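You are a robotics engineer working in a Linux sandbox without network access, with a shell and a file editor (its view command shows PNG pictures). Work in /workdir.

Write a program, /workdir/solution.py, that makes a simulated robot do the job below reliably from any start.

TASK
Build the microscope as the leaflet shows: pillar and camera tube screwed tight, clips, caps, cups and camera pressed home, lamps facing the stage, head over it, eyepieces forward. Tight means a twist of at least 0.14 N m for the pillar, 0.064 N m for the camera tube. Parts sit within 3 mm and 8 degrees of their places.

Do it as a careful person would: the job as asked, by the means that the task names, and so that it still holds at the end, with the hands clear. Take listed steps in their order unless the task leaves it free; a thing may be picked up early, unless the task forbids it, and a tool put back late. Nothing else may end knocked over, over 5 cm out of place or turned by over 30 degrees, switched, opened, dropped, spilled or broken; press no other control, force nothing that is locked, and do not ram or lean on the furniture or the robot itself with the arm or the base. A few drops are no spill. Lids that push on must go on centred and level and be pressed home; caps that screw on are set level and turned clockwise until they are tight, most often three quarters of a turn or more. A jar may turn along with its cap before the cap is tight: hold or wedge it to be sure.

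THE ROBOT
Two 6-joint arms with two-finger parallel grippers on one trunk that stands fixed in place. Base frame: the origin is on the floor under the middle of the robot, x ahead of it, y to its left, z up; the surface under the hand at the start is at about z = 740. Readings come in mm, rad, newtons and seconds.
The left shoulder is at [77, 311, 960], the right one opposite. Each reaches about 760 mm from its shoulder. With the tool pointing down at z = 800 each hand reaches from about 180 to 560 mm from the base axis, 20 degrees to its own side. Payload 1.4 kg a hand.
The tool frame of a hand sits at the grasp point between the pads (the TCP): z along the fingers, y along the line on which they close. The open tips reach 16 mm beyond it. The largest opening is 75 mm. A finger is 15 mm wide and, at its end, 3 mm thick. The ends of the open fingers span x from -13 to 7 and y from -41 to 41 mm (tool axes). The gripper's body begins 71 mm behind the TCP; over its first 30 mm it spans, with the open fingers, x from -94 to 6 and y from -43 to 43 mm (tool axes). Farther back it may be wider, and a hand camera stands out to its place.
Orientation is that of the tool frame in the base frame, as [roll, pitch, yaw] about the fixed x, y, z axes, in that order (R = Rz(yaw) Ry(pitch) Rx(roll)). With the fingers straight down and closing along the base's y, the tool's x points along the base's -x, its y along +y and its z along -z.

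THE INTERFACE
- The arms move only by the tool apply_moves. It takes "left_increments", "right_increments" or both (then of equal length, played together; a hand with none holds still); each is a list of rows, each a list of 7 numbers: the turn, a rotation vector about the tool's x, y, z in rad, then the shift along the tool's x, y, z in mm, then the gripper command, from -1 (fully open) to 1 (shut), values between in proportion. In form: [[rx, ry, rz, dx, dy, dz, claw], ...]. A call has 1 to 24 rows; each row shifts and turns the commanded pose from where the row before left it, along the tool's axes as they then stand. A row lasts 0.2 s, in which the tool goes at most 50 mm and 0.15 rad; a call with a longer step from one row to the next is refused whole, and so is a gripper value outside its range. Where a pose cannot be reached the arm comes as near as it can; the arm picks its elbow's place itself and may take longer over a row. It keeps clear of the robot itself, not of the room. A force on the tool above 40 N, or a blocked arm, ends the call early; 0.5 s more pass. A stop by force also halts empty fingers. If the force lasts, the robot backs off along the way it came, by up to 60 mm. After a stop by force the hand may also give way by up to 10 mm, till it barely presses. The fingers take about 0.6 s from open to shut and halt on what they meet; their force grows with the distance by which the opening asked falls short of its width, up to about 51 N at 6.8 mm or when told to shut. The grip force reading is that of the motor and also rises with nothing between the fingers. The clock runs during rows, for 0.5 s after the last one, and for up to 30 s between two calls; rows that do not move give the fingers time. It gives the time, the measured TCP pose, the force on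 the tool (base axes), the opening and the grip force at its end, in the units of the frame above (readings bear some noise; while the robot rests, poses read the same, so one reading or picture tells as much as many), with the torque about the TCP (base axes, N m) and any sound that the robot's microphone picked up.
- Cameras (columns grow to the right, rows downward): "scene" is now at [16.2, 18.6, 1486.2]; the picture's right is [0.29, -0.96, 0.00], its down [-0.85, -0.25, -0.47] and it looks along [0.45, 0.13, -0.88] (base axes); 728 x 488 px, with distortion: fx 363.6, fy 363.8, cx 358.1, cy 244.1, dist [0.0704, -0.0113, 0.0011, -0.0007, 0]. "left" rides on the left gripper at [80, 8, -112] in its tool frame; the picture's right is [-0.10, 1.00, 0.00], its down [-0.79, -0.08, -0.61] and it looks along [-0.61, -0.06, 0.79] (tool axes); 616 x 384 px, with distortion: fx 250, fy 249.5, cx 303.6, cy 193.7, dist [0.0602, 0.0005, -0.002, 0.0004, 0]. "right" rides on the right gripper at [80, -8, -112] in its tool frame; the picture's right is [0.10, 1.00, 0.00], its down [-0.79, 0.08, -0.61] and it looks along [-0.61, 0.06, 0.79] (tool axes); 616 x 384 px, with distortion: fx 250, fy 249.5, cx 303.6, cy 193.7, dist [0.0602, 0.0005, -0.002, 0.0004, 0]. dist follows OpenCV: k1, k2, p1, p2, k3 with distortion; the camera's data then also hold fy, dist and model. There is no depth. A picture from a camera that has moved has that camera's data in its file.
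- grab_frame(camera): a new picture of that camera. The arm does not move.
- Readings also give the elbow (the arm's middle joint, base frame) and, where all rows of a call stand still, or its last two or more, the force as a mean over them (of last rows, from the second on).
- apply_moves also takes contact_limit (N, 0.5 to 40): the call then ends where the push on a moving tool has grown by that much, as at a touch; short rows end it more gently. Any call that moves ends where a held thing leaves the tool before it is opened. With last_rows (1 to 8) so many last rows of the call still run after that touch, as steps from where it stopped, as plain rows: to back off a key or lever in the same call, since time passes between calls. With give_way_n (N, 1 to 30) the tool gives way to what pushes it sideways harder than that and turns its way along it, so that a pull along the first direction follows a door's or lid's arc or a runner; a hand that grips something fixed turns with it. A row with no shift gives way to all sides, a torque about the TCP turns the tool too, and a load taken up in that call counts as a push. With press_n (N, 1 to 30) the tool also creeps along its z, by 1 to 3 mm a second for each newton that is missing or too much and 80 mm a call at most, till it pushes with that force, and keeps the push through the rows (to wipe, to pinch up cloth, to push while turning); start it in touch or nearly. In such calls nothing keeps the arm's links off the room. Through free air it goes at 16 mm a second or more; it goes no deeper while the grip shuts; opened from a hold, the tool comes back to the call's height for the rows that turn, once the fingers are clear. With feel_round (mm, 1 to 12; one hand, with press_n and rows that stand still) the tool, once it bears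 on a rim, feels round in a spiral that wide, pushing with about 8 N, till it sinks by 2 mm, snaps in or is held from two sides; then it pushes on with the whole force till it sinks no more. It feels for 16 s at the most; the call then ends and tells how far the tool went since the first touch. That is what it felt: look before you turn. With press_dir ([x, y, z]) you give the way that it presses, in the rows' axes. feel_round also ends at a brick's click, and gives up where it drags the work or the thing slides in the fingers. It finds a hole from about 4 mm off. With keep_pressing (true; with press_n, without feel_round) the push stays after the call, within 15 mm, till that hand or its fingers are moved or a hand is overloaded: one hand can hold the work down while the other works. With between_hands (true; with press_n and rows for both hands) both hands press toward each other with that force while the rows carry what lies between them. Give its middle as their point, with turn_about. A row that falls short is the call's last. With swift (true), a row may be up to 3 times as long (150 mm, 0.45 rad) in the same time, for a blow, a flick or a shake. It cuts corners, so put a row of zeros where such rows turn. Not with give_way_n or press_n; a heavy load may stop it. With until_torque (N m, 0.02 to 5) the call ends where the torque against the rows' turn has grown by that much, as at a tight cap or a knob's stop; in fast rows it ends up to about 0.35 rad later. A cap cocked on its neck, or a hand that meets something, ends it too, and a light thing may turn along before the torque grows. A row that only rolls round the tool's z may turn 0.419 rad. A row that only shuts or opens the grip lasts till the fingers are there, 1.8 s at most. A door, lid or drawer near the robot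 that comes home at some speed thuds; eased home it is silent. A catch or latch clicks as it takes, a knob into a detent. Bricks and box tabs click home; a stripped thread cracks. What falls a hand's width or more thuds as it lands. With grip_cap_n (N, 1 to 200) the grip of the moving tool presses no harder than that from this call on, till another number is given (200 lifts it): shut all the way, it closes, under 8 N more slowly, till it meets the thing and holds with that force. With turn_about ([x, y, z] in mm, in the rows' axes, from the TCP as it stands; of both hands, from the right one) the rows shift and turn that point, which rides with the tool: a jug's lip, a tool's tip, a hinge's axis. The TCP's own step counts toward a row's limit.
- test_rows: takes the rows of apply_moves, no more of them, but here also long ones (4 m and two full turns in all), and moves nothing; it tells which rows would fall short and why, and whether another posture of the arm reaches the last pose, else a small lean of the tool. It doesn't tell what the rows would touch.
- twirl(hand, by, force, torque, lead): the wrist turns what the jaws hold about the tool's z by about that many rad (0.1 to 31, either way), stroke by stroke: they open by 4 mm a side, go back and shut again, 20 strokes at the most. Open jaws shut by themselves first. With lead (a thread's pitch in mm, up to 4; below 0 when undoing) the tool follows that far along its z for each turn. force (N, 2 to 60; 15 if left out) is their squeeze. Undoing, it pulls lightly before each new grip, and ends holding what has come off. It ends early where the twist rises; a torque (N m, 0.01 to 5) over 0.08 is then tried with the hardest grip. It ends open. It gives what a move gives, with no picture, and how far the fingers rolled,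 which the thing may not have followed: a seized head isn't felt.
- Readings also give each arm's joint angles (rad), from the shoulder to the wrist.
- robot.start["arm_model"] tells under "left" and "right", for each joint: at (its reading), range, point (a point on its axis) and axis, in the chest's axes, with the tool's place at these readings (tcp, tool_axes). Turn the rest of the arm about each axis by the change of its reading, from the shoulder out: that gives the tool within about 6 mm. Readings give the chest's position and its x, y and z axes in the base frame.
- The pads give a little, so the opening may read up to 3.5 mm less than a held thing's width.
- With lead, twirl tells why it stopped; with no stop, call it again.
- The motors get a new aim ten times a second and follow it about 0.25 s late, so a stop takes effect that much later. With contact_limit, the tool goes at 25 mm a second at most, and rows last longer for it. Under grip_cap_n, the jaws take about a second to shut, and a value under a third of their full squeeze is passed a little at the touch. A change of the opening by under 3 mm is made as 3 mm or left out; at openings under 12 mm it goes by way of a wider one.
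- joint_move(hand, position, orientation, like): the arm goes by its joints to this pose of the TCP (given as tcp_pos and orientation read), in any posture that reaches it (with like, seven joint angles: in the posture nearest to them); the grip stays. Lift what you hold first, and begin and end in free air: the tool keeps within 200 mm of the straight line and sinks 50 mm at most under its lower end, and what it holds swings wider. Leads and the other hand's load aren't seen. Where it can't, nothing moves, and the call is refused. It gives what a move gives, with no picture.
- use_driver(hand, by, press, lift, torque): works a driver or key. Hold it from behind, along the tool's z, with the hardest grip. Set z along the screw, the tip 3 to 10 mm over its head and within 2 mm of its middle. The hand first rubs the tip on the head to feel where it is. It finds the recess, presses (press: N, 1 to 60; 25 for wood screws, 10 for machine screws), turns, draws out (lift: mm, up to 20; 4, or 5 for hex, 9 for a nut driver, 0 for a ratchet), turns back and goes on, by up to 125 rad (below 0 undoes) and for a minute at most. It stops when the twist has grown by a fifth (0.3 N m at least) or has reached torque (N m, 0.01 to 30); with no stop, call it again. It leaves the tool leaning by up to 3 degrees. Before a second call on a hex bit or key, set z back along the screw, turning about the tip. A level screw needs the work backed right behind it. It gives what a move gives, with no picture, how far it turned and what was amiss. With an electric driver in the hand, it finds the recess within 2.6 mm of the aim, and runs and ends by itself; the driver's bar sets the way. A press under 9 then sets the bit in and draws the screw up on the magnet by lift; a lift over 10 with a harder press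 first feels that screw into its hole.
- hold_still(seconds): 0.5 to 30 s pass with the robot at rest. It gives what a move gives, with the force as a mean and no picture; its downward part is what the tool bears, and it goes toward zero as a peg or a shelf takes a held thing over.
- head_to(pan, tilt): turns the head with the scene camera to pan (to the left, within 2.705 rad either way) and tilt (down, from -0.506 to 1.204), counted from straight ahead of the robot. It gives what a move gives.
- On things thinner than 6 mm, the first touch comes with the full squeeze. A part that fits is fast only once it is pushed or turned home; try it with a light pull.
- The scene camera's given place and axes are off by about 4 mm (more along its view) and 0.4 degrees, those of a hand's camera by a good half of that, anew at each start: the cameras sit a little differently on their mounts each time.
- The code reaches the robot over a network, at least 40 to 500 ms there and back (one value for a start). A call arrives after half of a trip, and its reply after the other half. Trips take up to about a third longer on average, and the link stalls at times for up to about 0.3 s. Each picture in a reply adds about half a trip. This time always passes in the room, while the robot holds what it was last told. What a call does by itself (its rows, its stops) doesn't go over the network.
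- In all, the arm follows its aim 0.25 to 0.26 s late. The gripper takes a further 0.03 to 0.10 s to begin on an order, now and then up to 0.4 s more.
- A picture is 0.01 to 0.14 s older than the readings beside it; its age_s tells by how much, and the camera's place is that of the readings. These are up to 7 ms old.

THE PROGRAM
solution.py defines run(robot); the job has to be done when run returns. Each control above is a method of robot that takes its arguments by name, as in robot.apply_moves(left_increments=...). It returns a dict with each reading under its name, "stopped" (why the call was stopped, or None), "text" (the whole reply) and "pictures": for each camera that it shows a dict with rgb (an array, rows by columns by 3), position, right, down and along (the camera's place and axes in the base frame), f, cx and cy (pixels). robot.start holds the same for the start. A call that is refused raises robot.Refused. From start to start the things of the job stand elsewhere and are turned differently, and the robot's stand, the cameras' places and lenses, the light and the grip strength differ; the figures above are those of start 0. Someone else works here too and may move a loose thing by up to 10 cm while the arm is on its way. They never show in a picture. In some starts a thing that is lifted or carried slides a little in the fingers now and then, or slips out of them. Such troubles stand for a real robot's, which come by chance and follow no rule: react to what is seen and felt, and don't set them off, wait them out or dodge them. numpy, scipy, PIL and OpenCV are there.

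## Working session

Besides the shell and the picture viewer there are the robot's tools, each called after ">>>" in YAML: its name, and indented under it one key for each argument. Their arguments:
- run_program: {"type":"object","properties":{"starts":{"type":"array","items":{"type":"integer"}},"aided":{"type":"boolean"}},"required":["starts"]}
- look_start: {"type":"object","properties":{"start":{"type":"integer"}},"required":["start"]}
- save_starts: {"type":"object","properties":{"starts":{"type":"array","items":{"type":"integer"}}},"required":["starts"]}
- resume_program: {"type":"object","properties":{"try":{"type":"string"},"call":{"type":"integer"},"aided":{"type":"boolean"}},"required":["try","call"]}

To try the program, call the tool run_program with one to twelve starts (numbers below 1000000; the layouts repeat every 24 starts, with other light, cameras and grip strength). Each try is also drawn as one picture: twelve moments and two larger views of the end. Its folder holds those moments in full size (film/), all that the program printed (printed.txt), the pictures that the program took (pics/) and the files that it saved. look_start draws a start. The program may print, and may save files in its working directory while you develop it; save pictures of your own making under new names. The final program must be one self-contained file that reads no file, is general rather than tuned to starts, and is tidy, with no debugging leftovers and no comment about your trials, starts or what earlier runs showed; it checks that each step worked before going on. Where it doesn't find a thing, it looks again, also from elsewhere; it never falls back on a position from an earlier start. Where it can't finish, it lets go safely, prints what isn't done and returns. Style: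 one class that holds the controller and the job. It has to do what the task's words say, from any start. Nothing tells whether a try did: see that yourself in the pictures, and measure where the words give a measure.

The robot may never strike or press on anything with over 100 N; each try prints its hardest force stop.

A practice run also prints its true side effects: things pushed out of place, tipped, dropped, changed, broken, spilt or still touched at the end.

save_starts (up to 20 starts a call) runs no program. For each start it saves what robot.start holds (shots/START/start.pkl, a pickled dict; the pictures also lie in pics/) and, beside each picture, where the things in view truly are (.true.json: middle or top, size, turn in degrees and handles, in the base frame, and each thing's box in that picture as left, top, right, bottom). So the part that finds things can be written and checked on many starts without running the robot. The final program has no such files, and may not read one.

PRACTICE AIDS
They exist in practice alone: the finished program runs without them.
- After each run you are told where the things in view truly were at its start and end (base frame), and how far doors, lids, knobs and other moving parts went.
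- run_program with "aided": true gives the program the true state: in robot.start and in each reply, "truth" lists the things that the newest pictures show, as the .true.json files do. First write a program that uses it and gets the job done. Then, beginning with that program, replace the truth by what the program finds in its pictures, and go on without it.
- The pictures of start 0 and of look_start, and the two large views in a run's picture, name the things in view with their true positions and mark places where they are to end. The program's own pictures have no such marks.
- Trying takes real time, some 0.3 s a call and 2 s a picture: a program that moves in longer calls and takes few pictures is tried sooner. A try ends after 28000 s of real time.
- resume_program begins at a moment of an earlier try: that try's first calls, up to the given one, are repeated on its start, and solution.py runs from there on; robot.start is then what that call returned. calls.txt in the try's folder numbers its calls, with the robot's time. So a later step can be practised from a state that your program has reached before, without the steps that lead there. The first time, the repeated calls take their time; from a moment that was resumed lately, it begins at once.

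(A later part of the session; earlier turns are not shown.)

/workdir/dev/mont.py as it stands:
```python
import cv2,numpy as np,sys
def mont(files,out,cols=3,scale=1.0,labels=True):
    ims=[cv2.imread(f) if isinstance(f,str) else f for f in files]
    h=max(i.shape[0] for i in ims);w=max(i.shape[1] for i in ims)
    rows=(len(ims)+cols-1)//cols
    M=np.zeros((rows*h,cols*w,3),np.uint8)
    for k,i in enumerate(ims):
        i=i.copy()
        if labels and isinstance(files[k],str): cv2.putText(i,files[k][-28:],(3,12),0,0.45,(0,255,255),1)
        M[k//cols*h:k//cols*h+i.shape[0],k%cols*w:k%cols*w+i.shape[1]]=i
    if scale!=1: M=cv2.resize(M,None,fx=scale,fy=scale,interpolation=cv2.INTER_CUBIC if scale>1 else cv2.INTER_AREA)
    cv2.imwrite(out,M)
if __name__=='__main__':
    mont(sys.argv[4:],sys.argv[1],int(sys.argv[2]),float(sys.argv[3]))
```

```bash
cd /workdir; python3 dev/mont.py tmp/a.png 3 0.9 shots/{4,5,6,7,8,9,10,11,12}/pics/000_scene.png; python3 dev/mont.py tmp/b.png 3 0.9 shots/{13,14,15,16,17,18,19,20,21,22,23}/pics/000_scene.png
python3 - <<'E'
import json,collections,pickle
D=collections.defaultdict(list)
for s in range(24):
    seen={}
    for c in ['scene','left','right']:
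        for t in json.load(open(f'shots/{s}/pics/000_{c}.true.json'))['things']:
            seen[(t['name'],tuple(t['centre']))]=t
    for k,t in sorted(seen.items()):
        D[t['name']].append((s,[int(v) for v in t['centre']],int(t['yaw']),t['tilt']))
for n,v in D.items():
    print(n); print('  ',' '.join(f"{s}:{c[0]},{c[1]},{c[2]}/{y}/{t}" for s,c,y,t in v))
for s in range(24):
    st=pickle.load(open(f'shots/{s}/start.pkl','rb'))
    print(s,st['left_tcp_pos'],st['right_tcp_pos'],st['chest position'],st['head pan, tilt'],st['pictures']['scene']['position'],st['pictures']['scene']['f'],st['pictures']['left']['f'],st['pictures']['right']['f'])
E
```

```text
blue filter
   0:314,537,755/-90/0 1:314,437,755/-90/0 2:320,414,755/-90/0 3:244,420,755/-90/0 4:398,396,755/-84/0 5:415,572,755/-89/0 6:351,464,755/-89/0 7:364,387,755/-90/0 8:397,552,755/-89/0 9:319,490,755/-92/0 10:388,403,755/-91/0 11:366,447,755/-82/0 12:347,522,755/-84/0 13:348,499,755/-88/0 14:339,428,755/-90/0 15:355,521,755/-91/0 16:454,473,755/-92/0 17:372,527,755/-87/0 18:383,575,755/-92/0 19:400,562,755/-91/0 20:314,387,755/-90/0 21:291,459,755/-84/0 22:350,439,755/-89/0 23:437,600,755/-91/0
camera tube
   0:488,-306,755/-148/90 1:307,-98,755/133/90 2:295,98,755/-19/90 3:268,-235,755/-104/90 4:404,30,755/106/90 5:369,-142,755/7/90 6:374,-318,755/108/90 7:400,-183,755/-161/90 8:352,103,755/127/90 9:357,-204,755/55/90 10:633,-438,755/7/90 11:364,58,755/2/90 12:420,-295,755/-111/90 13:625,-230,755/175/90 14:553,-430,755/105/90 15:511,-320,755/156/90 16:369,-248,755/-172/90 17:380,-121,755/16/90 18:506,317,755/139/90 19:386,-143,755/-7/90 20:269,-154,755/102/90 21:273,-219,755/-30/90 22:471,185,755/-3/90 23:415,-165,755/-128/90
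eyepiece
   0:302,34,763/71/0 0:384,-10,763/-113/0 1:290,53,763/-174/0 1:292,-184,763/124/0 2:293,-393,763/63/0 2:604,-189,763/-4/0 3:286,103,763/55/0 3:338,-98,763/-156/0 4:336,31,763/-178/0 4:529,-53,763/104/0 5:371,213,763/-146/0 5:455,-35,763/68/0 6:298,131,763/10/0 6:375,106,763/137/0 7:336,-474,763/-11/0 7:534,118,763/149/0 8:367,-182,763/166/0 8:455,-252,763/-47/0 9:219,115,763/124/0 9:295,-83,763/-111/0 10:275,20,763/145/0 10:367,-416,763/151/0 11:291,-169,763/151/0 11:363,-313,763/102/0 12:300,81,763/-103/0 12:339,-276,763/143/0 13:329,-68,763/86/0 13:432,121,763/26/0 14:316,-52,763/-105/0 14:407,-106,763/162/0 15:418,-22,763/35/0 15:509,322,763/114/0 16:418,-112,763/-21/0 16:516,-378,763/-91/0 17:346,-232,763/32/0 17:401,-184,763/-155/0 18:410,-271,763/-166/0 18:462,-308,763/-169/0 19:290,209,763/-81/0 19:318,-93,763/-98/0 20:235,-51,763/13/0 20:263,-215,763/176/0 21:317,-21,763/104/0 21:583,-419,763/-137/0 22:314,11,763/-57/0 22:317,-165,763/79/0 23:277,-57,763/-30/0 23:432,51,763/67/0
focus arm
   0:490,438,763/-2/0 1:528,301,763/-126/0 2:532,207,763/-79/0 3:563,384,763/86/0 4:593,331,763/-87/0 5:632,386,763/-157/0 6:595,259,763/-19/0 7:605,235,763/44/0 8:711,498,763/107/0 9:554,368,763/0/0 10:560,253,763/-1/0 11:584,282,763/-105/0 12:553,331,763/62/0 13:601,453,763/100/0 14:539,292,763/0/0 15:508,545,763/173/0 16:627,220,763/-93/0 17:629,364,763/166/0 18:652,470,763/85/0 19:595,400,763/71/0 20:581,216,763/34/0 21:556,262,763/141/0 22:581,481,763/100/0 23:625,478,763/86/0
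microscope base
   0:455,130,760/-91/0 1:477,32,760/-85/0 2:466,-17,760/-88/0 3:447,43,760/-95/0 4:657,16,760/-176/0 5:593,158,760/-98/0 6:530,34,760/-87/0 7:488,-11,760/-92/0 8:531,135,760/-88/0 9:464,89,760/-86/0 10:514,13,760/-91/0 11:532,56,760/-83/0 12:471,103,760/-82/0 13:598,166,760/12/0 14:499,50,760/-90/0 15:520,133,760/-91/0 16:539,66,760/-86/0 17:498,157,760/-90/0 18:538,134,760/-88/0 19:444,136,760/-92/0 20:459,-3,760/-74/0 21:504,46,760/-96/0 22:477,65,760/-88/0 23:486,189,760/-86/0
microscope camera
   0:364,-180,758/8/0 1:370,-222,758/128/0 2:483,-410,758/177/0 3:293,-328,758/115/0 4:504,8,758/-5/0 5:544,-303,758/98/0 6:351,-110,758/165/0 7:348,-384,758/-133/0 8:435,-61,758/-89/0 9:372,-143,758/86/0 10:324,-120,758/-11/0 11:330,-42,758/-56/0 12:663,-21,758/29/0 13:731,-164,758/161/0 14:382,-312,758/52/0 15:327,-291,758/-109/0 16:374,-9,758/10/0 17:536,-236,758/23/0 18:328,-177,758/-35/0 19:401,-312,758/114/0 20:307,-365,758/-114/0 21:254,-100,758/-58/0 22:340,-64,758/-8/0 23:456,-276,758/-13/0
microscope head
   0:485,-49,809/69/6 1:501,-168,811/-90/0 2:490,-205,811/-90/0 3:496,-118,807/-93/0 4:450,-294,802/-122/0 5:776,-157,802/-112/0 6:738,-299,772/82/61 7:637,-248,772/27/61 8:812,-232,802/95/0 9:261,17,802/-108/0 10:648,-169,802/21/0 11:680,-107,772/150/61 12:372,-115,802/-63/0 13:474,-204,802/89/0 14:639,-107,802/-106/0 15:637,-321,802/-27/0 16:745,-190,782/-136/90 17:409,-5,802/74/0 18:461,-146,807/108/8 19:689,-84,772/55/61 20:567,-228,806/-104/7 21:458,-188,811/-104/0 22:725,-264,802/47/0 23:394,-50,802/-7/0
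pillar
   0:528,-152,824/-92/0 1:519,-268,824/-90/0 2:509,-305,824/-90/0 3:459,-255,824/-90/0 4:643,-321,824/-90/0 5:639,-173,824/-78/0 6:566,-295,824/-99/0 7:547,-322,824/-91/0 8:572,-189,824/-95/0 9:515,-207,824/-95/0 10:508,-352,824/-93/0 11:582,-262,824/-84/0 12:533,-204,824/-93/0 13:559,-155,824/-90/0 14:559,-255,824/-90/0 15:588,-165,824/-98/0 16:629,-249,824/-91/0 17:558,-134,824/-89/0 18:542,-173,824/-80/0 19:562,-153,824/-91/0 20:510,-311,824/-89/0 21:452,-290,824/-104/0 22:576,-249,824/-85/0 23:588,-128,824/-114/0
pillar cap
   0:332,-241,748/20/0 1:379,-164,748/-174/0 2:404,-330,748/-79/0 3:334,-265,748/80/0 4:457,-400,748/24/0 5:386,-204,748/-63/0 6:454,-111,748/34/0 7:301,-248,748/-12/0 8:718,-132,748/89/0 9:373,-359,748/-22/0 10:479,-136,748/-22/0 11:426,-89,748/49/0 12:414,-220,748/124/0 13:375,89,748/124/0 14:393,-393,748/-133/0 15:397,-262,748/-157/0 16:516,-433,748/121/0 17:684,-165,748/-152/0 18:664,-61,748/87/0 19:474,-315,748/71/0 20:364,-189,748/127/0 21:411,-410,748/-95/0 22:446,-187,748/-19/0 23:351,-151,748/-2/0
spacer sleeve
   0:605,297,775/-25/0 1:581,160,775/168/0 2:517,431,775/87/0 3:400,189,775/-53/0 4:571,209,775/117/0 5:529,535,775/-31/0 6:491,430,775/-63/0 7:312,472,775/138/0 8:521,570,775/151/0 9:459,458,775/15/0 10:701,295,775/-109/0 11:596,399,775/106/0 12:562,531,775/-131/0 13:578,574,775/-99/0 14:599,446,775/-56/0 15:644,261,775/-56/0 16:614,459,775/-40/0 17:541,570,775/-96/0 18:565,560,775/-60/0 19:659,513,775/-43/0 20:490,398,775/161/0 21:658,482,775/-92/0 22:635,264,775/115/0 23:645,628,775/-88/0
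spot lamp
   0:235,143,748/-15/90 0:461,598,748/132/90 1:217,173,748/-2/90 1:406,304,749/-136/93 2:223,-128,748/-19/90 2:309,-157,748/99/90 3:359,533,748/126/90 3:389,436,748/-122/90 4:500,449,749/-65/91 4:512,384,748/21/90 5:314,307,748/-37/89 5:331,559,752/-109/89 6:293,359,753/-35/89 6:391,325,753/31/90 7:287,174,751/68/95 7:318,113,748/97/90 8:321,405,751/40/95 8:571,284,748/-81/90 9:258,173,748/60/90 9:586,228,748/-65/90 10:334,-23,748/112/90 10:477,143,748/-143/90 11:312,-99,748/-113/90 11:573,178,748/-20/90 12:547,453,748/4/90 12:665,212,748/174/90 13:286,164,748/154/90 13:433,241,748/-178/90 14:428,227,754/-82/104 14:518,163,748/104/90 15:390,570,752/166/89 15:592,533,748/-93/90 16:507,503,751/-123/95 16:610,516,748/167/90 17:340,617,748/-57/90 17:391,300,753/178/90 18:317,-12,748/-38/90 18:522,459,748/-118/90 19:294,26,748/0/90 19:584,164,748/9/90 20:267,13,748/53/90 20:674,292,748/-65/90 21:290,325,753/75/90 21:378,322,751/-171/95 22:487,299,748/-179/90 22:507,204,748/-74/90 23:301,168,748/73/90 23:585,317,748/134/90
stage clip
   0:226,595,745/94/90 0:406,409,745/124/90 1:365,263,750/-153/90 1:501,416,745/-33/90 2:301,-40,745/16/90 2:456,127,745/54/90 3:209,43,745/143/90 3:301,441,750/96/90 4:347,263,749/-129/90 4:459,225,750/74/90 5:323,425,745/118/90 5:598,529,745/52/90 6:314,21,745/131/90 6:394,471,750/9/90 7:270,289,745/92/90 7:338,236,750/33/90 8:322,518,748/-165/90 8:488,498,745/38/66 9:383,403,749/9/90 9:660,492,745/62/90 10:488,244,745/-113/90 10:637,404,745/99/90 11:332,273,749/-175/90 11:337,182,750/151/96 12:338,330,750/84/90 12:683,407,745/-81/90 13:464,565,745/-137/90 13:471,362,745/141/90 14:301,32,745/180/90 14:680,166,745/-19/90 15:276,525,747/-152/90 15:341,153,745/41/90 16:421,323,750/-121/90 16:444,513,748/53/90 17:335,167,745/49/90 17:623,607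,745/17/90 18:296,262,745/-88/90 18:445,424,749/-54/90 19:273,64,745/-135/90 19:552,586,745/67/90 20:344,170,750/44/90 20:429,335,745/101/90 21:254,251,750/-55/90 21:440,242,745/-22/90 22:336,504,745/-2/90 22:669,379,745/178/90 23:291,10,745/-101/90 23:384,395,750/178/90
stage plate
   0:314,457,756/-90/0 1:314,357,756/-90/0 2:321,334,756/-90/0 3:244,340,756/-90/0 4:407,317,756/-84/0 5:416,492,756/-89/0 6:352,384,756/-89/0 7:364,307,756/-90/0 8:399,472,756/-89/0 9:317,410,756/-92/0 10:386,323,756/-91/0 11:378,368,756/-82/0 12:356,442,756/-84/0 13:351,419,756/-88/0 14:339,348,756/-90/0 15:354,441,756/-91/0 16:450,393,756/-92/0 17:376,447,756/-87/0 18:380,495,756/-92/0 19:399,482,756/-91/0 20:314,307,756/-90/0 21:299,379,756/-84/0 22:352,359,756/-89/0 23:435,520,756/-91/0
0 [256.4, 467.1, 1009.7] [257.7, -80.2, 1004.2] [-0.0, -0.1, 960.0] [0.29, 1.082] [  16.2   18.6 1486.2] 363.6 250.0 250.0
1 [292.4, 410.3, 959.4] [283.9, -174.7, 1027.3] [-0.0, 0.0, 960.0] [0.115, 1.101] [  17.1    7.4 1485. ] 308.2 250.0 250.0
2 [305.6, 385.1, 964.0] [276.8, -280.8, 1010.5] [0.0, -0.1, 960.1] [-0.031, 1.1] [  17.7   -2.  1485.2] 306.5 250.0 250.0
3 [302.5, 145.3, 963.8] [314.3, -115.0, 963.5] [0.1, 0.1, 960.1] [0.108, 1.107] [  16.9    6.9 1484.6] 340.9 250.0 250.0
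4 [316.1, 109.0, 963.9] [307.8, -126.3, 963.5] [0.1, -0.1, 960.1] [0.045, 0.993] [  24.7    3.2 1492.2] 315.3 250.0 250.0
5 [240.3, 487.1, 987.1] [268.4, -55.9, 963.2] [0.1, -0.1, 960.0] [0.218, 0.983] [  23.7   15.4 1493. ] 298.3 250.0 250.0
6 [345.6, 191.5, 963.8] [311.5, -116.8, 963.4] [-0.1, -0.0, 960.0] [0.066, 1.052] [  20.8    4.5 1488.1] 286.1 250.0 250.0
7 [261.0, 76.6, 1015.8] [329.7, -216.5, 988.0] [-0.1, -0.0, 960.1] [-0.017, 1.037] [ 2.1900e+01 -1.1000e+00  1.4892e+03] 287.0 250.0 250.0
8 [321.4, 227.3, 995.2] [258.6, -83.9, 998.0] [-0.3, 0.1, 960.1] [0.314, 1.037] [  18.6   21.  1489.2] 275.6 250.0 250.0
9 [264.4, 458.5, 998.3] [315.0, -108.4, 989.8] [0.1, 0.0, 960.0] [0.12, 1.103] [  17.2    7.7 1484.5] 310.8 250.0 250.0
10 [293.0, 414.9, 962.6] [330.1, -214.7, 963.0] [-0.1, -0.0, 960.0] [-0.009, 1.049] [ 2.1200e+01 -6.0000e-01  1.4884e+03] 295.8 250.0 250.0
11 [287.1, 426.2, 961.8] [326.6, -219.2, 963.0] [-0.1, -0.0, 960.1] [0.031, 0.976] [  25.8    2.3 1493.5] 325.3 250.0 250.0
12 [295.1, 159.6, 1016.8] [274.5, -442.0, 997.0] [0.1, -0.2, 959.9] [0.291, 0.974] [  23.    20.6 1493.6] 318.4 250.0 250.0
13 [263.9, 460.8, 961.2] [248.3, -108.3, 1017.3] [-0.1, 0.0, 960.0] [0.265, 1.054] [  18.5   17.5 1488. ] 261.5 250.0 250.0
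14 [272.0, 449.8, 963.2] [293.6, -159.0, 998.6] [0.1, -0.1, 960.1] [0.014, 1.025] [2.2800e+01 9.0000e-01 1.4901e+03] 280.4 250.0 250.0
15 [319.6, 229.7, 1024.8] [297.4, -401.2, 960.1] [0.1, 0.0, 959.9] [0.157, 1.019] [  22.2   10.8 1490.3] 283.5 250.0 250.0
16 [258.6, 464.5, 990.3] [266.5, -461.7, 961.8] [0.0, 0.1, 959.9] [0.288, 1.197] [   8.2   16.1 1479.2] 271.9 250.0 250.0
17 [244.4, 486.0, 961.2] [279.4, -438.1, 961.7] [-0.0, -0.1, 960.2] [0.283, 0.997] [  21.8   19.7 1492. ] 276.5 250.0 250.0
18 [266.6, 461.9, 1008.0] [262.1, -466.4, 962.7] [0.1, 0.1, 959.8] [0.267, 1.052] [  18.5   17.6 1488.1] 269.0 250.0 250.0
19 [255.6, 472.8, 961.4] [254.8, -93.0, 1020.9] [0.1, -0.1, 959.9] [0.136, 1.058] [  20.     9.  1487.8] 348.4 250.0 250.0
20 [310.8, 118.7, 963.9] [335.1, -208.0, 963.3] [0.0, -0.0, 960.1] [0.115, 1.065] [  19.7    7.6 1487.3] 288.3 250.0 250.0
21 [247.5, 111.9, 1022.7] [256.4, -90.4, 1014.8] [0.2, -0.0, 959.8] [0.031, 1.08] [  19.1    2.  1486.4] 315.2 250.0 250.0
22 [274.4, 451.7, 999.6] [338.3, -203.2, 963.4] [0.1, 0.1, 960.1] [0.054, 1.021] [  22.9    3.8 1490.3] 291.5 250.0 250.0
23 [242.8, 488.3, 961.8] [279.0, -436.0, 962.0] [-0.0, 0.0, 960.1] [0.113, 0.979] [  25.2    8.2 1493.2] 318.5 250.0 250.0
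```

View /workdir/tmp/a.png

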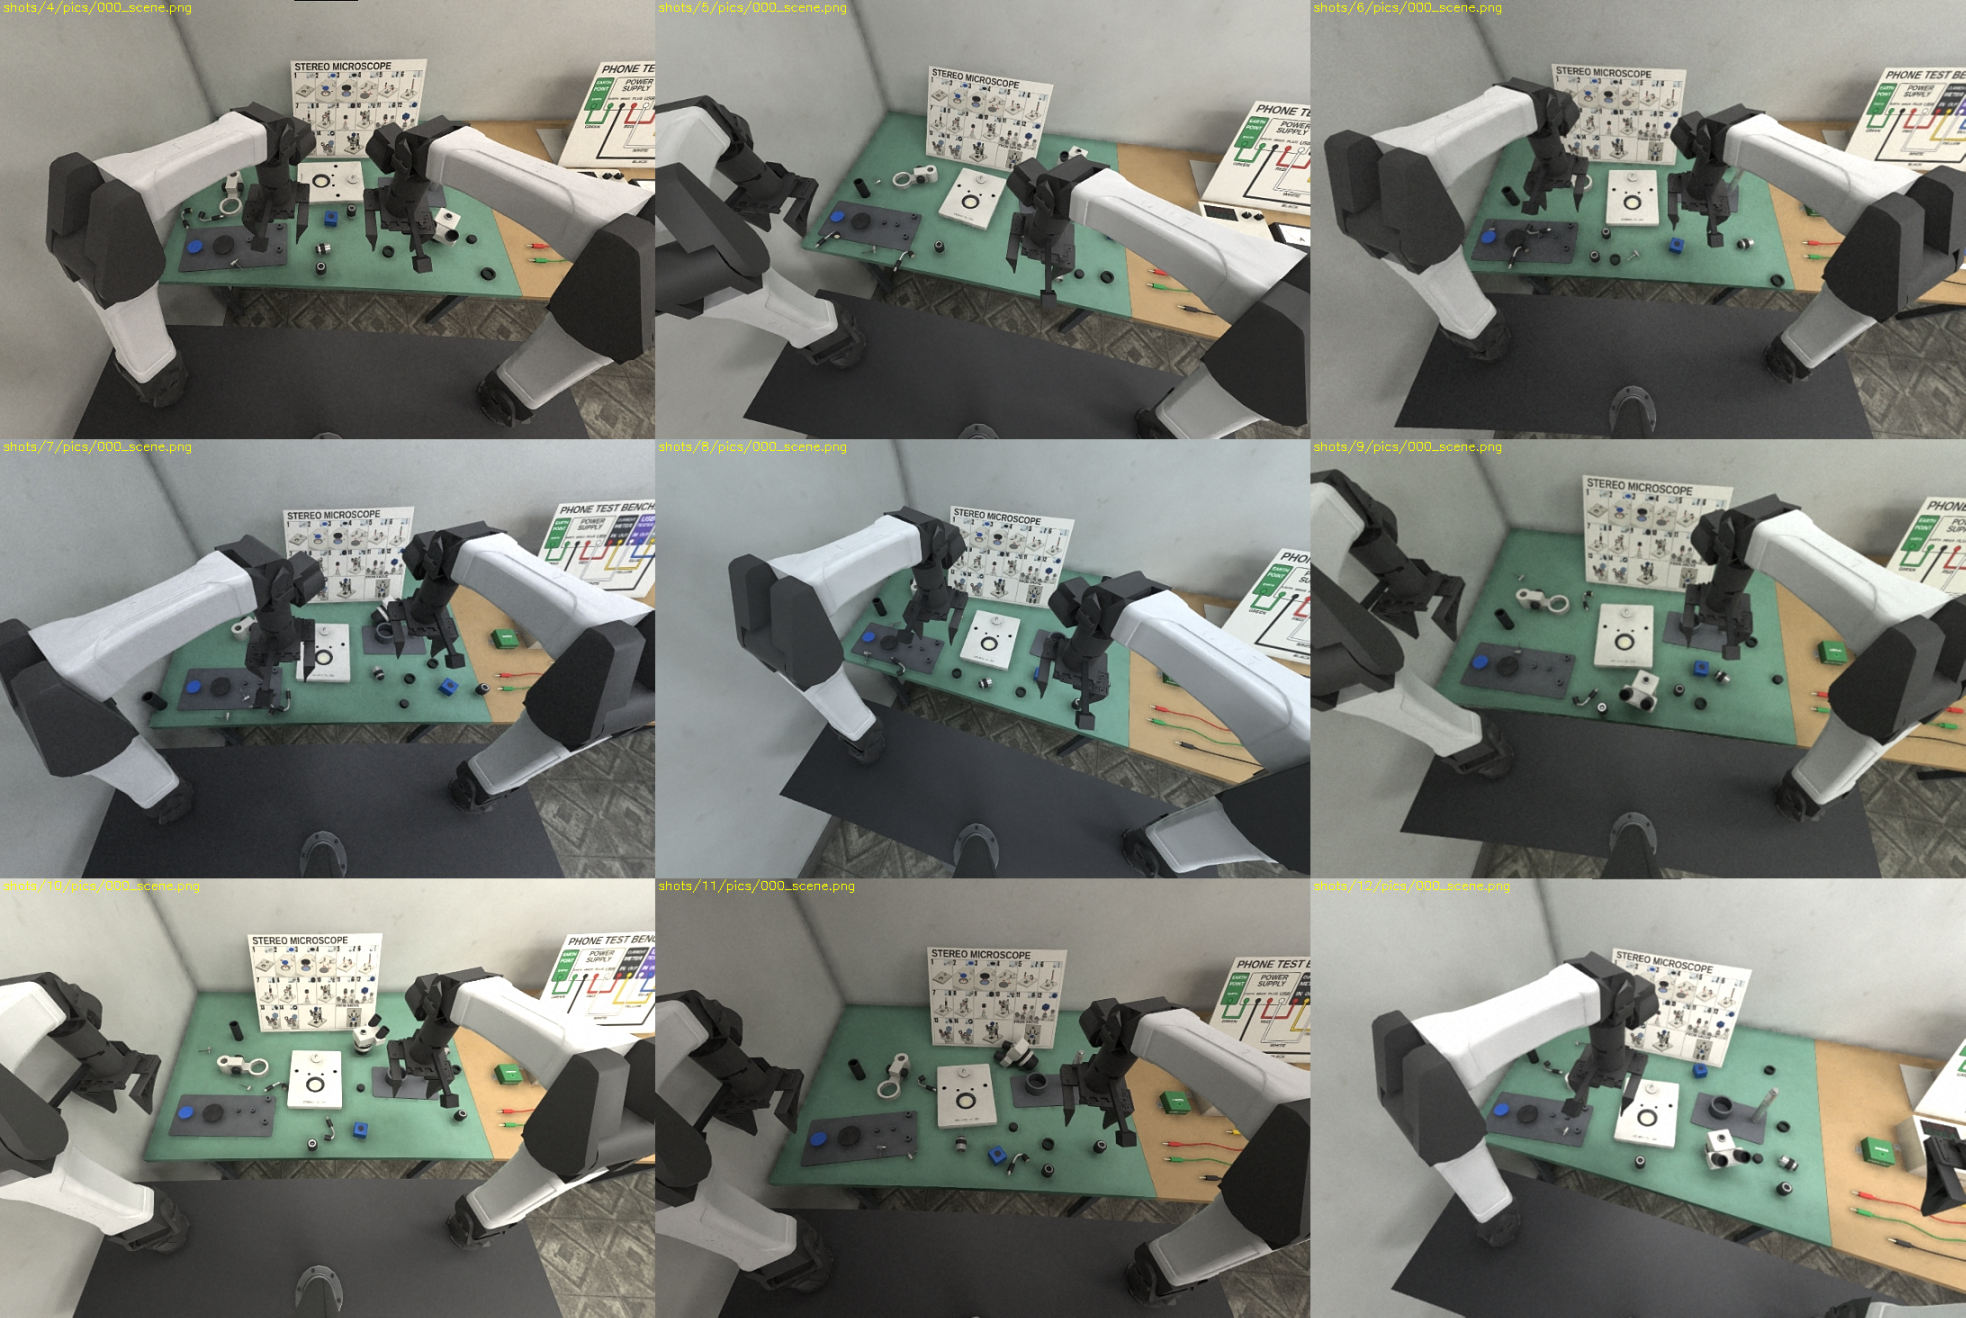

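View /workdir/tmp/b.png

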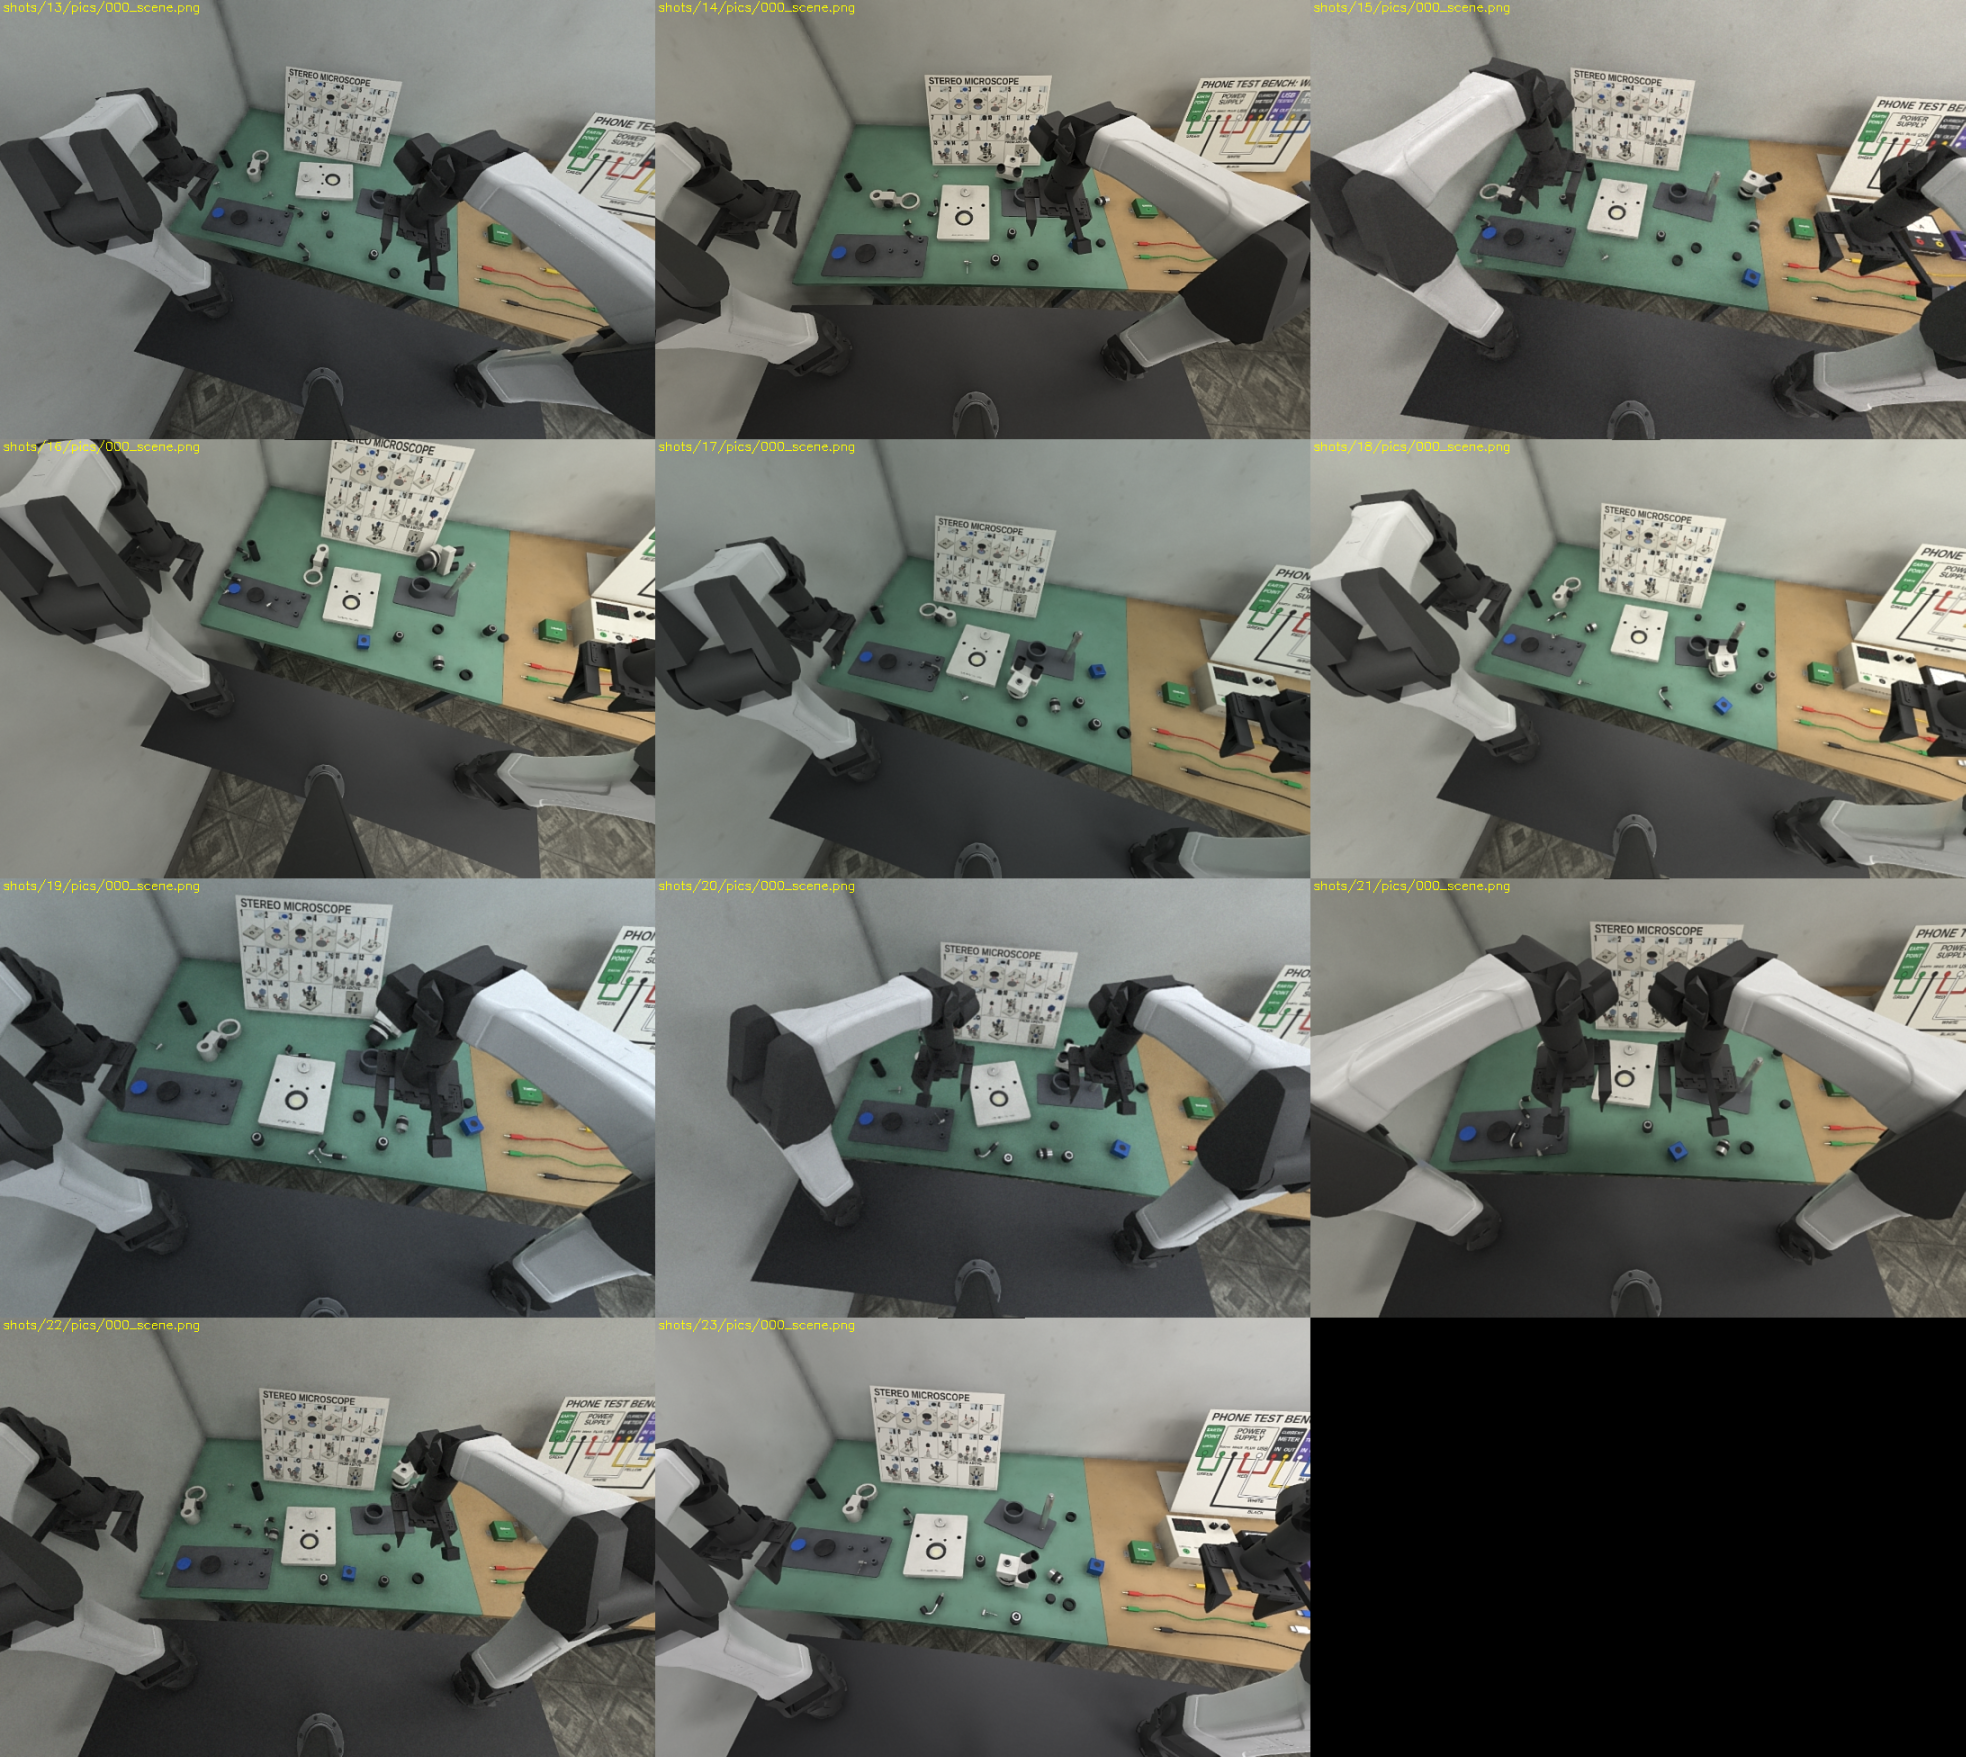

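```bash
cd /workdir; cat > dev/geo.py <<'E'
import numpy as np, cv2, pickle, json
from scipy.spatial.transform import Rotation as Rot
def rv(v): return Rot.from_rotvec(v).as_matrix()
def rlog(R): return Rot.from_matrix(R).as_rotvec()
def T(R=None,p=(0,0,0)):
    M=np.eye(4)
    if R is not None: M[:3,:3]=R
    M[:3,3]=p; return M
def inv(M):
    return T(M[:3,:3].T,-M[:3,:3].T@M[:3,3])
def Rz(a): return rv([0,0,a])
def Ry(a): return rv([0,a,0])
def Rx(a): return rv([a,0,0])
DOWN=np.diag([-1.,1,-1])
def pose_of(r,h): return T(Rot.from_euler('xyz',r[h+'_orientation']).as_matrix(),r[h+'_tcp_pos'])
def cam_T(p):
    R=np.c_[p['right'],p['down'],p['along']]
    U,_,V=np.linalg.svd(R); return T(U@V,p['position'])
def K_of(p): return np.array([[p['f'],0,p['cx']],[0,p['fy'],p['cy']],[0,0,1.]])
def project(p,X,C=None):
    C=cam_T(p) if C is None else C
    X=np.atleast_2d(np.asarray(X,float)); Y=(X-C[:3,3])@C[:3,:3]
    x=Y[:,0]/Y[:,2];y=Y[:,1]/Y[:,2];k1,k2,p1,p2,k3=p['dist'];r2=x*x+y*y
    s=1+k1*r2+k2*r2*r2+k3*r2**3
    return np.c_[p['f']*(x*s+2*p1*x*y+p2*(r2+2*x*x))+p['cx'],p['fy']*(y*s+p1*(r2+2*y*y)+2*p2*x*y)+p['cy']]
def rays(p,uv,C=None):
    C=cam_T(p) if C is None else C
    n=cv2.undistortPointsIter(np.asarray(uv,float).reshape(-1,1,2),K_of(p),np.asarray(p['dist'],float),None,None,(3,30,1e-9)).reshape(-1,2)
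    return np.c_[n,np.ones(len(n))]@C[:3,:3].T
def on_plane(p,uv,z,C=None):
    C=cam_T(p) if C is None else C
    d=rays(p,uv,C); return C[:3,3]+d*((z-C[2,3])/d[:,2])[:,None]
class Arm:
    def __init__(s,m,chest=(0,0,960)):
        k=[0,1,3,4,5,6]; s.k=k
        s.at=np.array(m['at'])[k]; s.rng=np.array(m['range'])[k]
        s.pt=np.array(m['point'])[k]+chest; s.ax=np.array(m['axis'])[k]; s.ax/=np.linalg.norm(s.ax,axis=1)[:,None]
        R=np.array(m['tool_axes']).T; U,_,V=np.linalg.svd(R)
        s.T0=T(U@V,np.array(m['tcp'])+chest)
    def fk(s,q,full=False):
        M=np.eye(4);P=[];A=[]
        for i in range(6):
            P.append(M[:3,:3]@s.pt[i]+M[:3,3]);A.append(M[:3,:3]@s.ax[i])
            R=cv2.Rodrigues(s.ax[i]*(q[i]-s.at[i]))[0]; M=M@T(R,s.pt[i]-R@s.pt[i])
        M=M@s.T0
        return (M,np.array(P),np.array(A)) if full else M
    def ik(s,G,q0=None,it=40):
        q=np.array(s.at if q0 is None else q0,float)
        for _ in range(it):
            M,P,A=s.fk(q,True)
            e=np.r_[G[:3,3]-M[:3,3],200*cv2.Rodrigues(G[:3,:3]@M[:3,:3].T)[0].ravel()]
            if np.linalg.norm(e)<0.02: break
            J=np.r_[np.cross(A,M[:3,3]-P).T,200*A.T]
            d=np.linalg.solve(J.T@J+25*np.eye(6),J.T@e); d*=min(1,0.4/max(abs(d).max(),1e-9))
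            q=np.clip(q+d,s.rng[:,0],s.rng[:,1])
        return q,np.linalg.norm(e)
E
python3 - <<'E'
import sys;sys.path.insert(0,'dev')
from geo import *
np.set_printoptions(precision=3,suppress=True)
s=pickle.load(open('shots/2/start.pkl','rb'))
p=s['pictures']['scene']
print(on_plane(p,[(262,164),(407,172)],740))
print(rays(p,[(247,45),(414,53)]))
for st in range(4):
  s=pickle.load(open(f'shots/{st}/start.pkl','rb'))
  for h in('left','right'):
    a=Arm(s['arm_model'][h]); q0=np.array([0,0,np.pi/2,0,np.pi/2,0])
    M,P,A=a.fk(q0,True)
    if st<2: print(h,M[:3],P,A,sep='\n')
    print(inv(pose_of(s,h))@cam_T(s['pictures'][h]) if st<2 else '')
E
```

```text
[[ 686.967  276.024  740.   ]
 [ 642.84  -172.569  740.   ]]
[[ 1.026  0.319 -0.605]
 [ 0.991 -0.209 -0.614]]
left
[[   0.      -0.       1.     565.244]
 [   0.       1.       0.     300.   ]
 [  -1.       0.       0.    1239.986]]
[[  60.     300.     919.1  ]
 [  79.998  300.019  960.   ]
 [  79.994  299.921 1223.999]
 [ 324.963  300.027 1284.018]
 [ 398.955  300.011 1323.556]
 [ 434.269  299.999 1283.999]]
[[ 0.  0. -1.]
 [-0.  1.  0.]
 [-0.  1.  0.]
 [-0.  1.  0.]
 [-0. -0.  1.]
 [-1. -0. -0.]]
[[  -0.097   -0.788   -0.608   80.088]
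 [   0.995   -0.075   -0.061    8.43 ]
 [   0.002   -0.611    0.791 -111.702]
 [   0.       0.       0.       1.   ]]
right
[[  -0.       0.       1.     565.285]
 [   0.       1.      -0.    -300.006]
 [  -1.       0.      -0.    1239.972]]
[[  60.    -300.     919.1  ]
 [  79.965 -299.973  960.   ]
 [  79.988 -299.975 1224.035]
 [ 325.002 -299.993 1283.978]
 [ 398.997 -300.017 1323.508]
 [ 434.317 -299.942 1283.958]]
[[ 0.  0.  1.]
 [-0.  1.  0.]
 [-0.  1. -0.]
 [-0.  1. -0.]
 [-0.  0. -1.]
 [ 1. -0. -0.]]
[[   0.098   -0.787   -0.609   80.667]
 [   0.995    0.079    0.058   -6.883]
 [   0.002   -0.612    0.791 -111.642]
 [   0.       0.       0.       1.   ]]
left
[[  -0.       0.       1.     565.307]
 [  -0.       1.      -0.     299.973]
 [  -1.      -0.      -0.    1239.869]]
[[  60.     300.     919.1  ]
 [  79.945  299.945  960.   ]
 [  80.036  300.017 1223.964]
 [ 325.043  299.993 1283.976]
 [ 399.029  300.062 1323.457]
 [ 434.349  299.98  1283.958]]
[[ 0.  0. -1.]
 [-0.  1.  0.]
 [-0.  1. -0.]
 [-0.  1. -0.]
 [ 0.  0.  1.]
 [-1.  0.  0.]]
[[  -0.096   -0.788   -0.608   79.23 ]
 [   0.995   -0.076   -0.058    6.542]
 [  -0.      -0.611    0.791 -111.905]
 [   0.       0.       0.       1.   ]]
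right
[[   0.       0.       1.     565.254]
 [  -0.       1.      -0.    -299.957]
 [  -1.      -0.       0.    1240.023]]
[[  60.    -300.     919.1  ]
 [  79.954 -299.963  960.   ]
 [  79.98  -300.02  1223.992]
 [ 324.967 -299.98  1284.017]
 [ 398.971 -300.046 1323.557]
 [ 434.269 -300.008 1283.99 ]]
[[ 0.  0.  1.]
 [-0.  1.  0.]
 [-0.  1. -0.]
 [-0.  1. -0.]
 [ 0.  0. -1.]
 [ 1. -0.  0.]]
[[   0.099   -0.787   -0.609   79.039]
 [   0.995    0.079    0.06    -8.591]
 [   0.001   -0.612    0.791 -111.739]
 [   0.       0.       0.       1.   ]]
```

```bash
cd /workdir; cat > dev/ctl.py <<'E'
from geo import *
class Ctl:
    def __init__(s,robot):
        s.rb=robot; s.r=robot.start
        s.cmd={h:pose_of(s.r,h) for h in('left','right')}
        s.g={'left':-1.,'right':-1.}
        s.arm={h:Arm(robot.start['arm_model'][h]) for h in('left','right')} if 'arm_model' in robot.start else None
        s.log=[]
    def pose(s,h): return pose_of(s.r,h)
    def q(s,h): return np.array(s.r[h+'_joint angles'])[[0,1,3,4,5,6]]
    def rows(s,h,G,mm=40,rad=0.13,g=None):
        A=s.cmd[h]; w=rlog(A[:3,:3].T@G[:3,:3]); d=G[:3,3]-A[:3,3]
        n=max(1,int(np.ceil(max(np.linalg.norm(w)/rad,np.linalg.norm(d)/mm))))
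        out=[];P=A
        for i in range(1,n+1):
            N=T(A[:3,:3]@rv(w*i/n),A[:3,3]+d*i/n); D=inv(P)@N;P=N
            out.append([*map(float,rlog(D[:3,:3])),*map(float,D[:3,3]),s.g[h] if g is None else g])
        return out
    def move(s,h,G,mm=40,rad=0.13,g=None,**kw):
        rows=s.rows(h,G,mm,rad,g)
        if g is not None: s.g[h]=g
        for i in range(0,len(rows),24):
            s.r=s.rb.apply_moves(**{h+'_increments':rows[i:i+24]},**kw)
            if s.r['stopped']: print('STOP',s.r['stopped']);break
        s.cmd[h]=G.copy()
        return s.r
    def shot(s,c,tag=''):
        r=s.rb.grab_frame(camera=c); p=r['pictures'][c]
        s.log.append(dict(tag=tag,cam=c,pic=p,r={k:v for k,v in s.r.items() if k!='pictures'},truth=r.get('truth'),cmd={k:v.copy() for k,v in s.cmd.items()}))
        return p
    def save(s,n='log.pkl'): pickle.dump(s.log,open(n,'wb'))
CAM={'left':T(np.array([[-0.097,-0.788,-0.608],[0.995,-0.075,-0.06],[0.001,-0.611,0.791]]),[80,8,-112]),
     'right':T(np.array([[0.098,-0.787,-0.609],[0.995,0.078,0.059],[0.001,-0.612,0.791]]),[80,-8,-112])}
def tool(p,yaw=0,tilt=0,roll=0): return T(Rz(yaw)@Ry(-tilt)@DOWN@Rz(roll),p)
E
cat > solution.py <<'E'
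import sys,os,time
sys.path.insert(0,'/workdir/dev')
def run(robot):
    print(os.getcwd(),os.listdir('.'),[m for m in dir(robot) if not m.startswith('_')])
    from ctl import Ctl,tool,np,inv,rlog
    np.set_printoptions(precision=3,suppress=True)
    c=Ctl(robot)
    def go(h,G,**k):
        t=time.time()
        r=c.move(h,G,**k); D=inv(G)@c.pose(h)
        print(h,G[:3,3],'err',c.pose(h)[:3,3]-G[:3,3],np.degrees(rlog(D[:3,:3])),list(r['pictures']),r['clock'],round(time.time()-t,2))
        return r
    r=go('left',tool([330,300,1050],0,0.0)); print(r['text'])
    go('left',tool([480,200,1050],-0.15,0.6))
    for z in (1040,960,880):
        for y in (200,100,0,-80):
            go('left',tool([665+(z-740)*0.2-40+0.1*(y-200),y,z-10],-0.15-0.0015*(200-y),0.75)); c.shot('left',f'{y},{z}')
    go('left',tool([480,200,1050],-0.15,0.6))
    c.save()
E
```

```text
(no output)
```

>>> run_program:
  starts: [2]
  aided: true

```text
start 2: the program ran to its end; ended at 26 s after 27 calls; force stops 0; side effects: none; picture: runs/004_start2/film.png
truly, at the start (base frame, mm): microscope base middle [466.0, -17.0, 760.0], turned -88.0 degrees; blue filter middle [320.0, 414.0, 755.0], turned -90.0 degrees; stage plate middle [321.0, 334.0, 756.0], turned -90.0 degrees; spot lamp middle [223.0, -128.0, 748.0], turned -19.0 degrees; spot lamp middle [309.0, -157.0, 748.0], turned 99.0 degrees; spacer sleeve middle [517.0, 431.0, 775.0], turned 87.0 degrees; focus arm middle [532.0, 207.0, 763.0], turned -79.0 degrees; microscope head middle [490.0, -205.0, 811.0], turned -90.0 degrees; eyepiece middle [604.0, -189.0, 763.0], turned -4.0 degrees; eyepiece middle [293.0, -393.0, 763.0], turned 63.0 degrees; stage clip middle [456.0, 127.0, 745.0], turned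 54.0 degrees; stage clip middle [301.0, -40.0, 745.0], turned 16.0 degrees; pillar middle [509.0, -305.0, 824.0], turned -90.0 degrees; pillar cap middle [404.0, -330.0, 748.0], turned -79.0 degrees; camera tube middle [295.0, 98.0, 755.0], turned -19.0 degrees; microscope camera middle [483.0, -410.0, 758.0], turned 177.0 degrees
truly, at the end (base frame, mm): microscope base middle [466.0, -17.0, 760.0], turned -88.0 degrees; blue filter middle [320.0, 414.0, 755.0], turned -90.0 degrees; stage plate middle [321.0, 334.0, 756.0], turned -90.0 degrees; spot lamp middle [223.0, -128.0, 748.0], turned -19.0 degrees; spot lamp middle [309.0, -157.0, 748.0], turned 99.0 degrees; spacer sleeve middle [517.0, 431.0, 775.0], turned 87.0 degrees; focus arm middle [532.0, 207.0, 763.0], turned -79.0 degrees; microscope head middle [490.0, -205.0, 811.0], turned -90.0 degrees; eyepiece middle [604.0, -189.0, 763.0], turned -4.0 degrees; eyepiece middle [293.0, -393.0, 763.0], turned 63.0 degrees; stage clip middle [456.0, 127.0, 745.0], turned 54.0 degrees; stage clip middle [301.0, -40.0, 745.0], turned 16.0 degrees; pillar middle [509.0, -305.0, 824.0], turned -90.0 degrees; pillar cap middle [404.0, -330.0, 748.0], turned -79.0 degrees; camera tube middle [295.0, 98.0, 755.0], turned -19.0 degrees; microscope camera middle [483.0, -410.0, 758.0], turned 177.0 degrees
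/workdir/runs/004_start2 ['.link', 'solution.py', 'printed.txt', 'pics'] ['Refused', 'start']
left [ 330.  300. 1050.] err [ -5.8  16.9 -18.9] [-0.321 -0.515 -0.093] [] 1.6 1.0
clock: 1.6
left_tcp_pos: [324.2, 316.9, 1031.1]
left_orientation: [3.136, 0.009, -3.14]
left_wrist_force: [-4.6, 0.9, -2.8]
left_wrist_torque: [0.01, -0.06, -0.04]
left_width: 74.9
left_grasp_force: 0.1
left_joint angles: [-0.052, 0.15, 0.0, 1.459, 1.524, 1.576, -0.051]
left_elbow: [119.0, 302.9, 1221.1]
left hand out of reach, approached as far as the arm can: row 4 (row 4: joint 4 at its end (1 is at the shoulder); short by 22.0 mm and 0.0 rad)
right_tcp_pos: [276.8, -281.0, 1010.5]
right_orientation: [3.133, 0.005, -3.14]
right_wrist_force: [-0.7, -0.7, 0.1]
right_wrist_torque: [0.01, 0.0, 0.01]
right_width: 74.9
right_grasp_force: 0.1
right_joint angles: [0.068, -0.04, 0.0, 1.744, 1.433, 1.562, 0.066]
right_elbow: [69.2, -299.2, 1224.0]
left joints allow a turn about the tool's z of: [2.094, -2.094]
chest position: [0.0, -0.1, 960.1]
chest axes: [[1.0, 0.0, 0.0], [0.0, 1.0, 0.0], [0.0, 0.0, 1.0]]
head pan, tilt: [-0.031, 1.1]
left [ 480.  200. 1050.] err [ -4.4  14.7 -10.1] [ 0.051 -0.745  0.122] [] 3.3 1.09
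left [ 685.  200. 1030.] err [-44.3  15.  -10.5] [-0.415  1.49  -0.356] [] 5.0 1.24
STOP stopped in row 3 (left hand): the arm was blocked; the commanded pose is now the measured one
left [ 675.  100. 1030.] err [-36.   72.5  18.7] [-3.405 -3.322 -3.482] [] 6.8 1.33
left [ 665.    0. 1030.] err [-27.8 164.1   4.7] [-8.779 -1.477 -9.088] [] 7.9 0.7
left [ 657.  -80. 1030.] err [-24.4 241.6 -10.2] [-12.893   1.074 -14.143] [] 9.0 0.57
left [669. 200. 950.] err [-117.6  226.1  -13.5] [-13.065   1.075 -14.32 ] [] 11.5 1.38
left [659. 100. 950.] err [-88.6 231.6  -9.5] [-12.791   0.465 -13.743] [] 13.0 0.78
left [649.   0. 950.] err [-52.  231.1  -3.2] [-12.737  -0.352 -13.687] [] 14.5 0.78
left [641. -80. 950.] err [-23.5 235.8  -2. ] [-12.951  -0.345 -13.854] [] 16.1 0.78
left [653. 200. 870.] err [-116.8  221.    -6.2] [-13.243   0.579 -14.261] [] 18.6 1.44
left [643. 100. 870.] err [-83.2 224.9  -1. ] [-13.088  -0.075 -13.681] [] 20.1 0.94
left [633.   0. 870.] err [-49.3 227.   -1. ] [-12.759  -0.317 -13.396] [] 21.7 0.78
left [625. -80. 870.] err [-23.3 230.8  -1.4] [-13.085  -0.46  -13.463] [] 23.2 0.75
left [ 480.  200. 1050.] err [-103.1  165.7   -9.3] [-11.302   0.666 -15.638] [] 26.1 1.56
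```

```bash
cd /workdir; ls runs/004_start2 runs/004_start2/pics runs/004_start2/film; cat runs/004_start2/calls.txt | head; python3 dev/mont.py tmp/a.png 3 1.0 $(ls runs/004_start2/pics/*left.png | head -7 | tail -6)
```

```text
runs/004_start2:
calls.txt
film
film.png
log.pkl
pics
printed.txt
solution.py

runs/004_start2/film:
00_0s.png
01_0s.png
02_5s.png
03_5s.png
04_12s.png
05_12s.png
06_19s.png
07_19s.png
08_26s.png
09_26s.png
10_26s.png
11_26s.png

runs/004_start2/pics:
000_left.json
000_left.png
000_right.json
000_right.png
000_scene.json
000_scene.png
004_left.json
004_left.png
007_left.json
007_left.png
009_left.json
009_left.png
011_left.json
011_left.png
014_left.json
014_left.png
016_left.json
016_left.png
018_left.json
018_left.png
020_left.json
020_left.png
023_left.json
023_left.png
025_left.json
025_left.png
027_left.json
027_left.png
029_left.json
029_left.png
1 1.6 s apply_moves
2 3.3 s apply_moves
3 5.0 s apply_moves
4 5.1 s grab_frame
5 6.8 s apply_moves
6 7.0 s grab_frame
7 7.9 s apply_moves
8 8.1 s grab_frame
9 9.0 s apply_moves
10 9.2 s grab_frame
```

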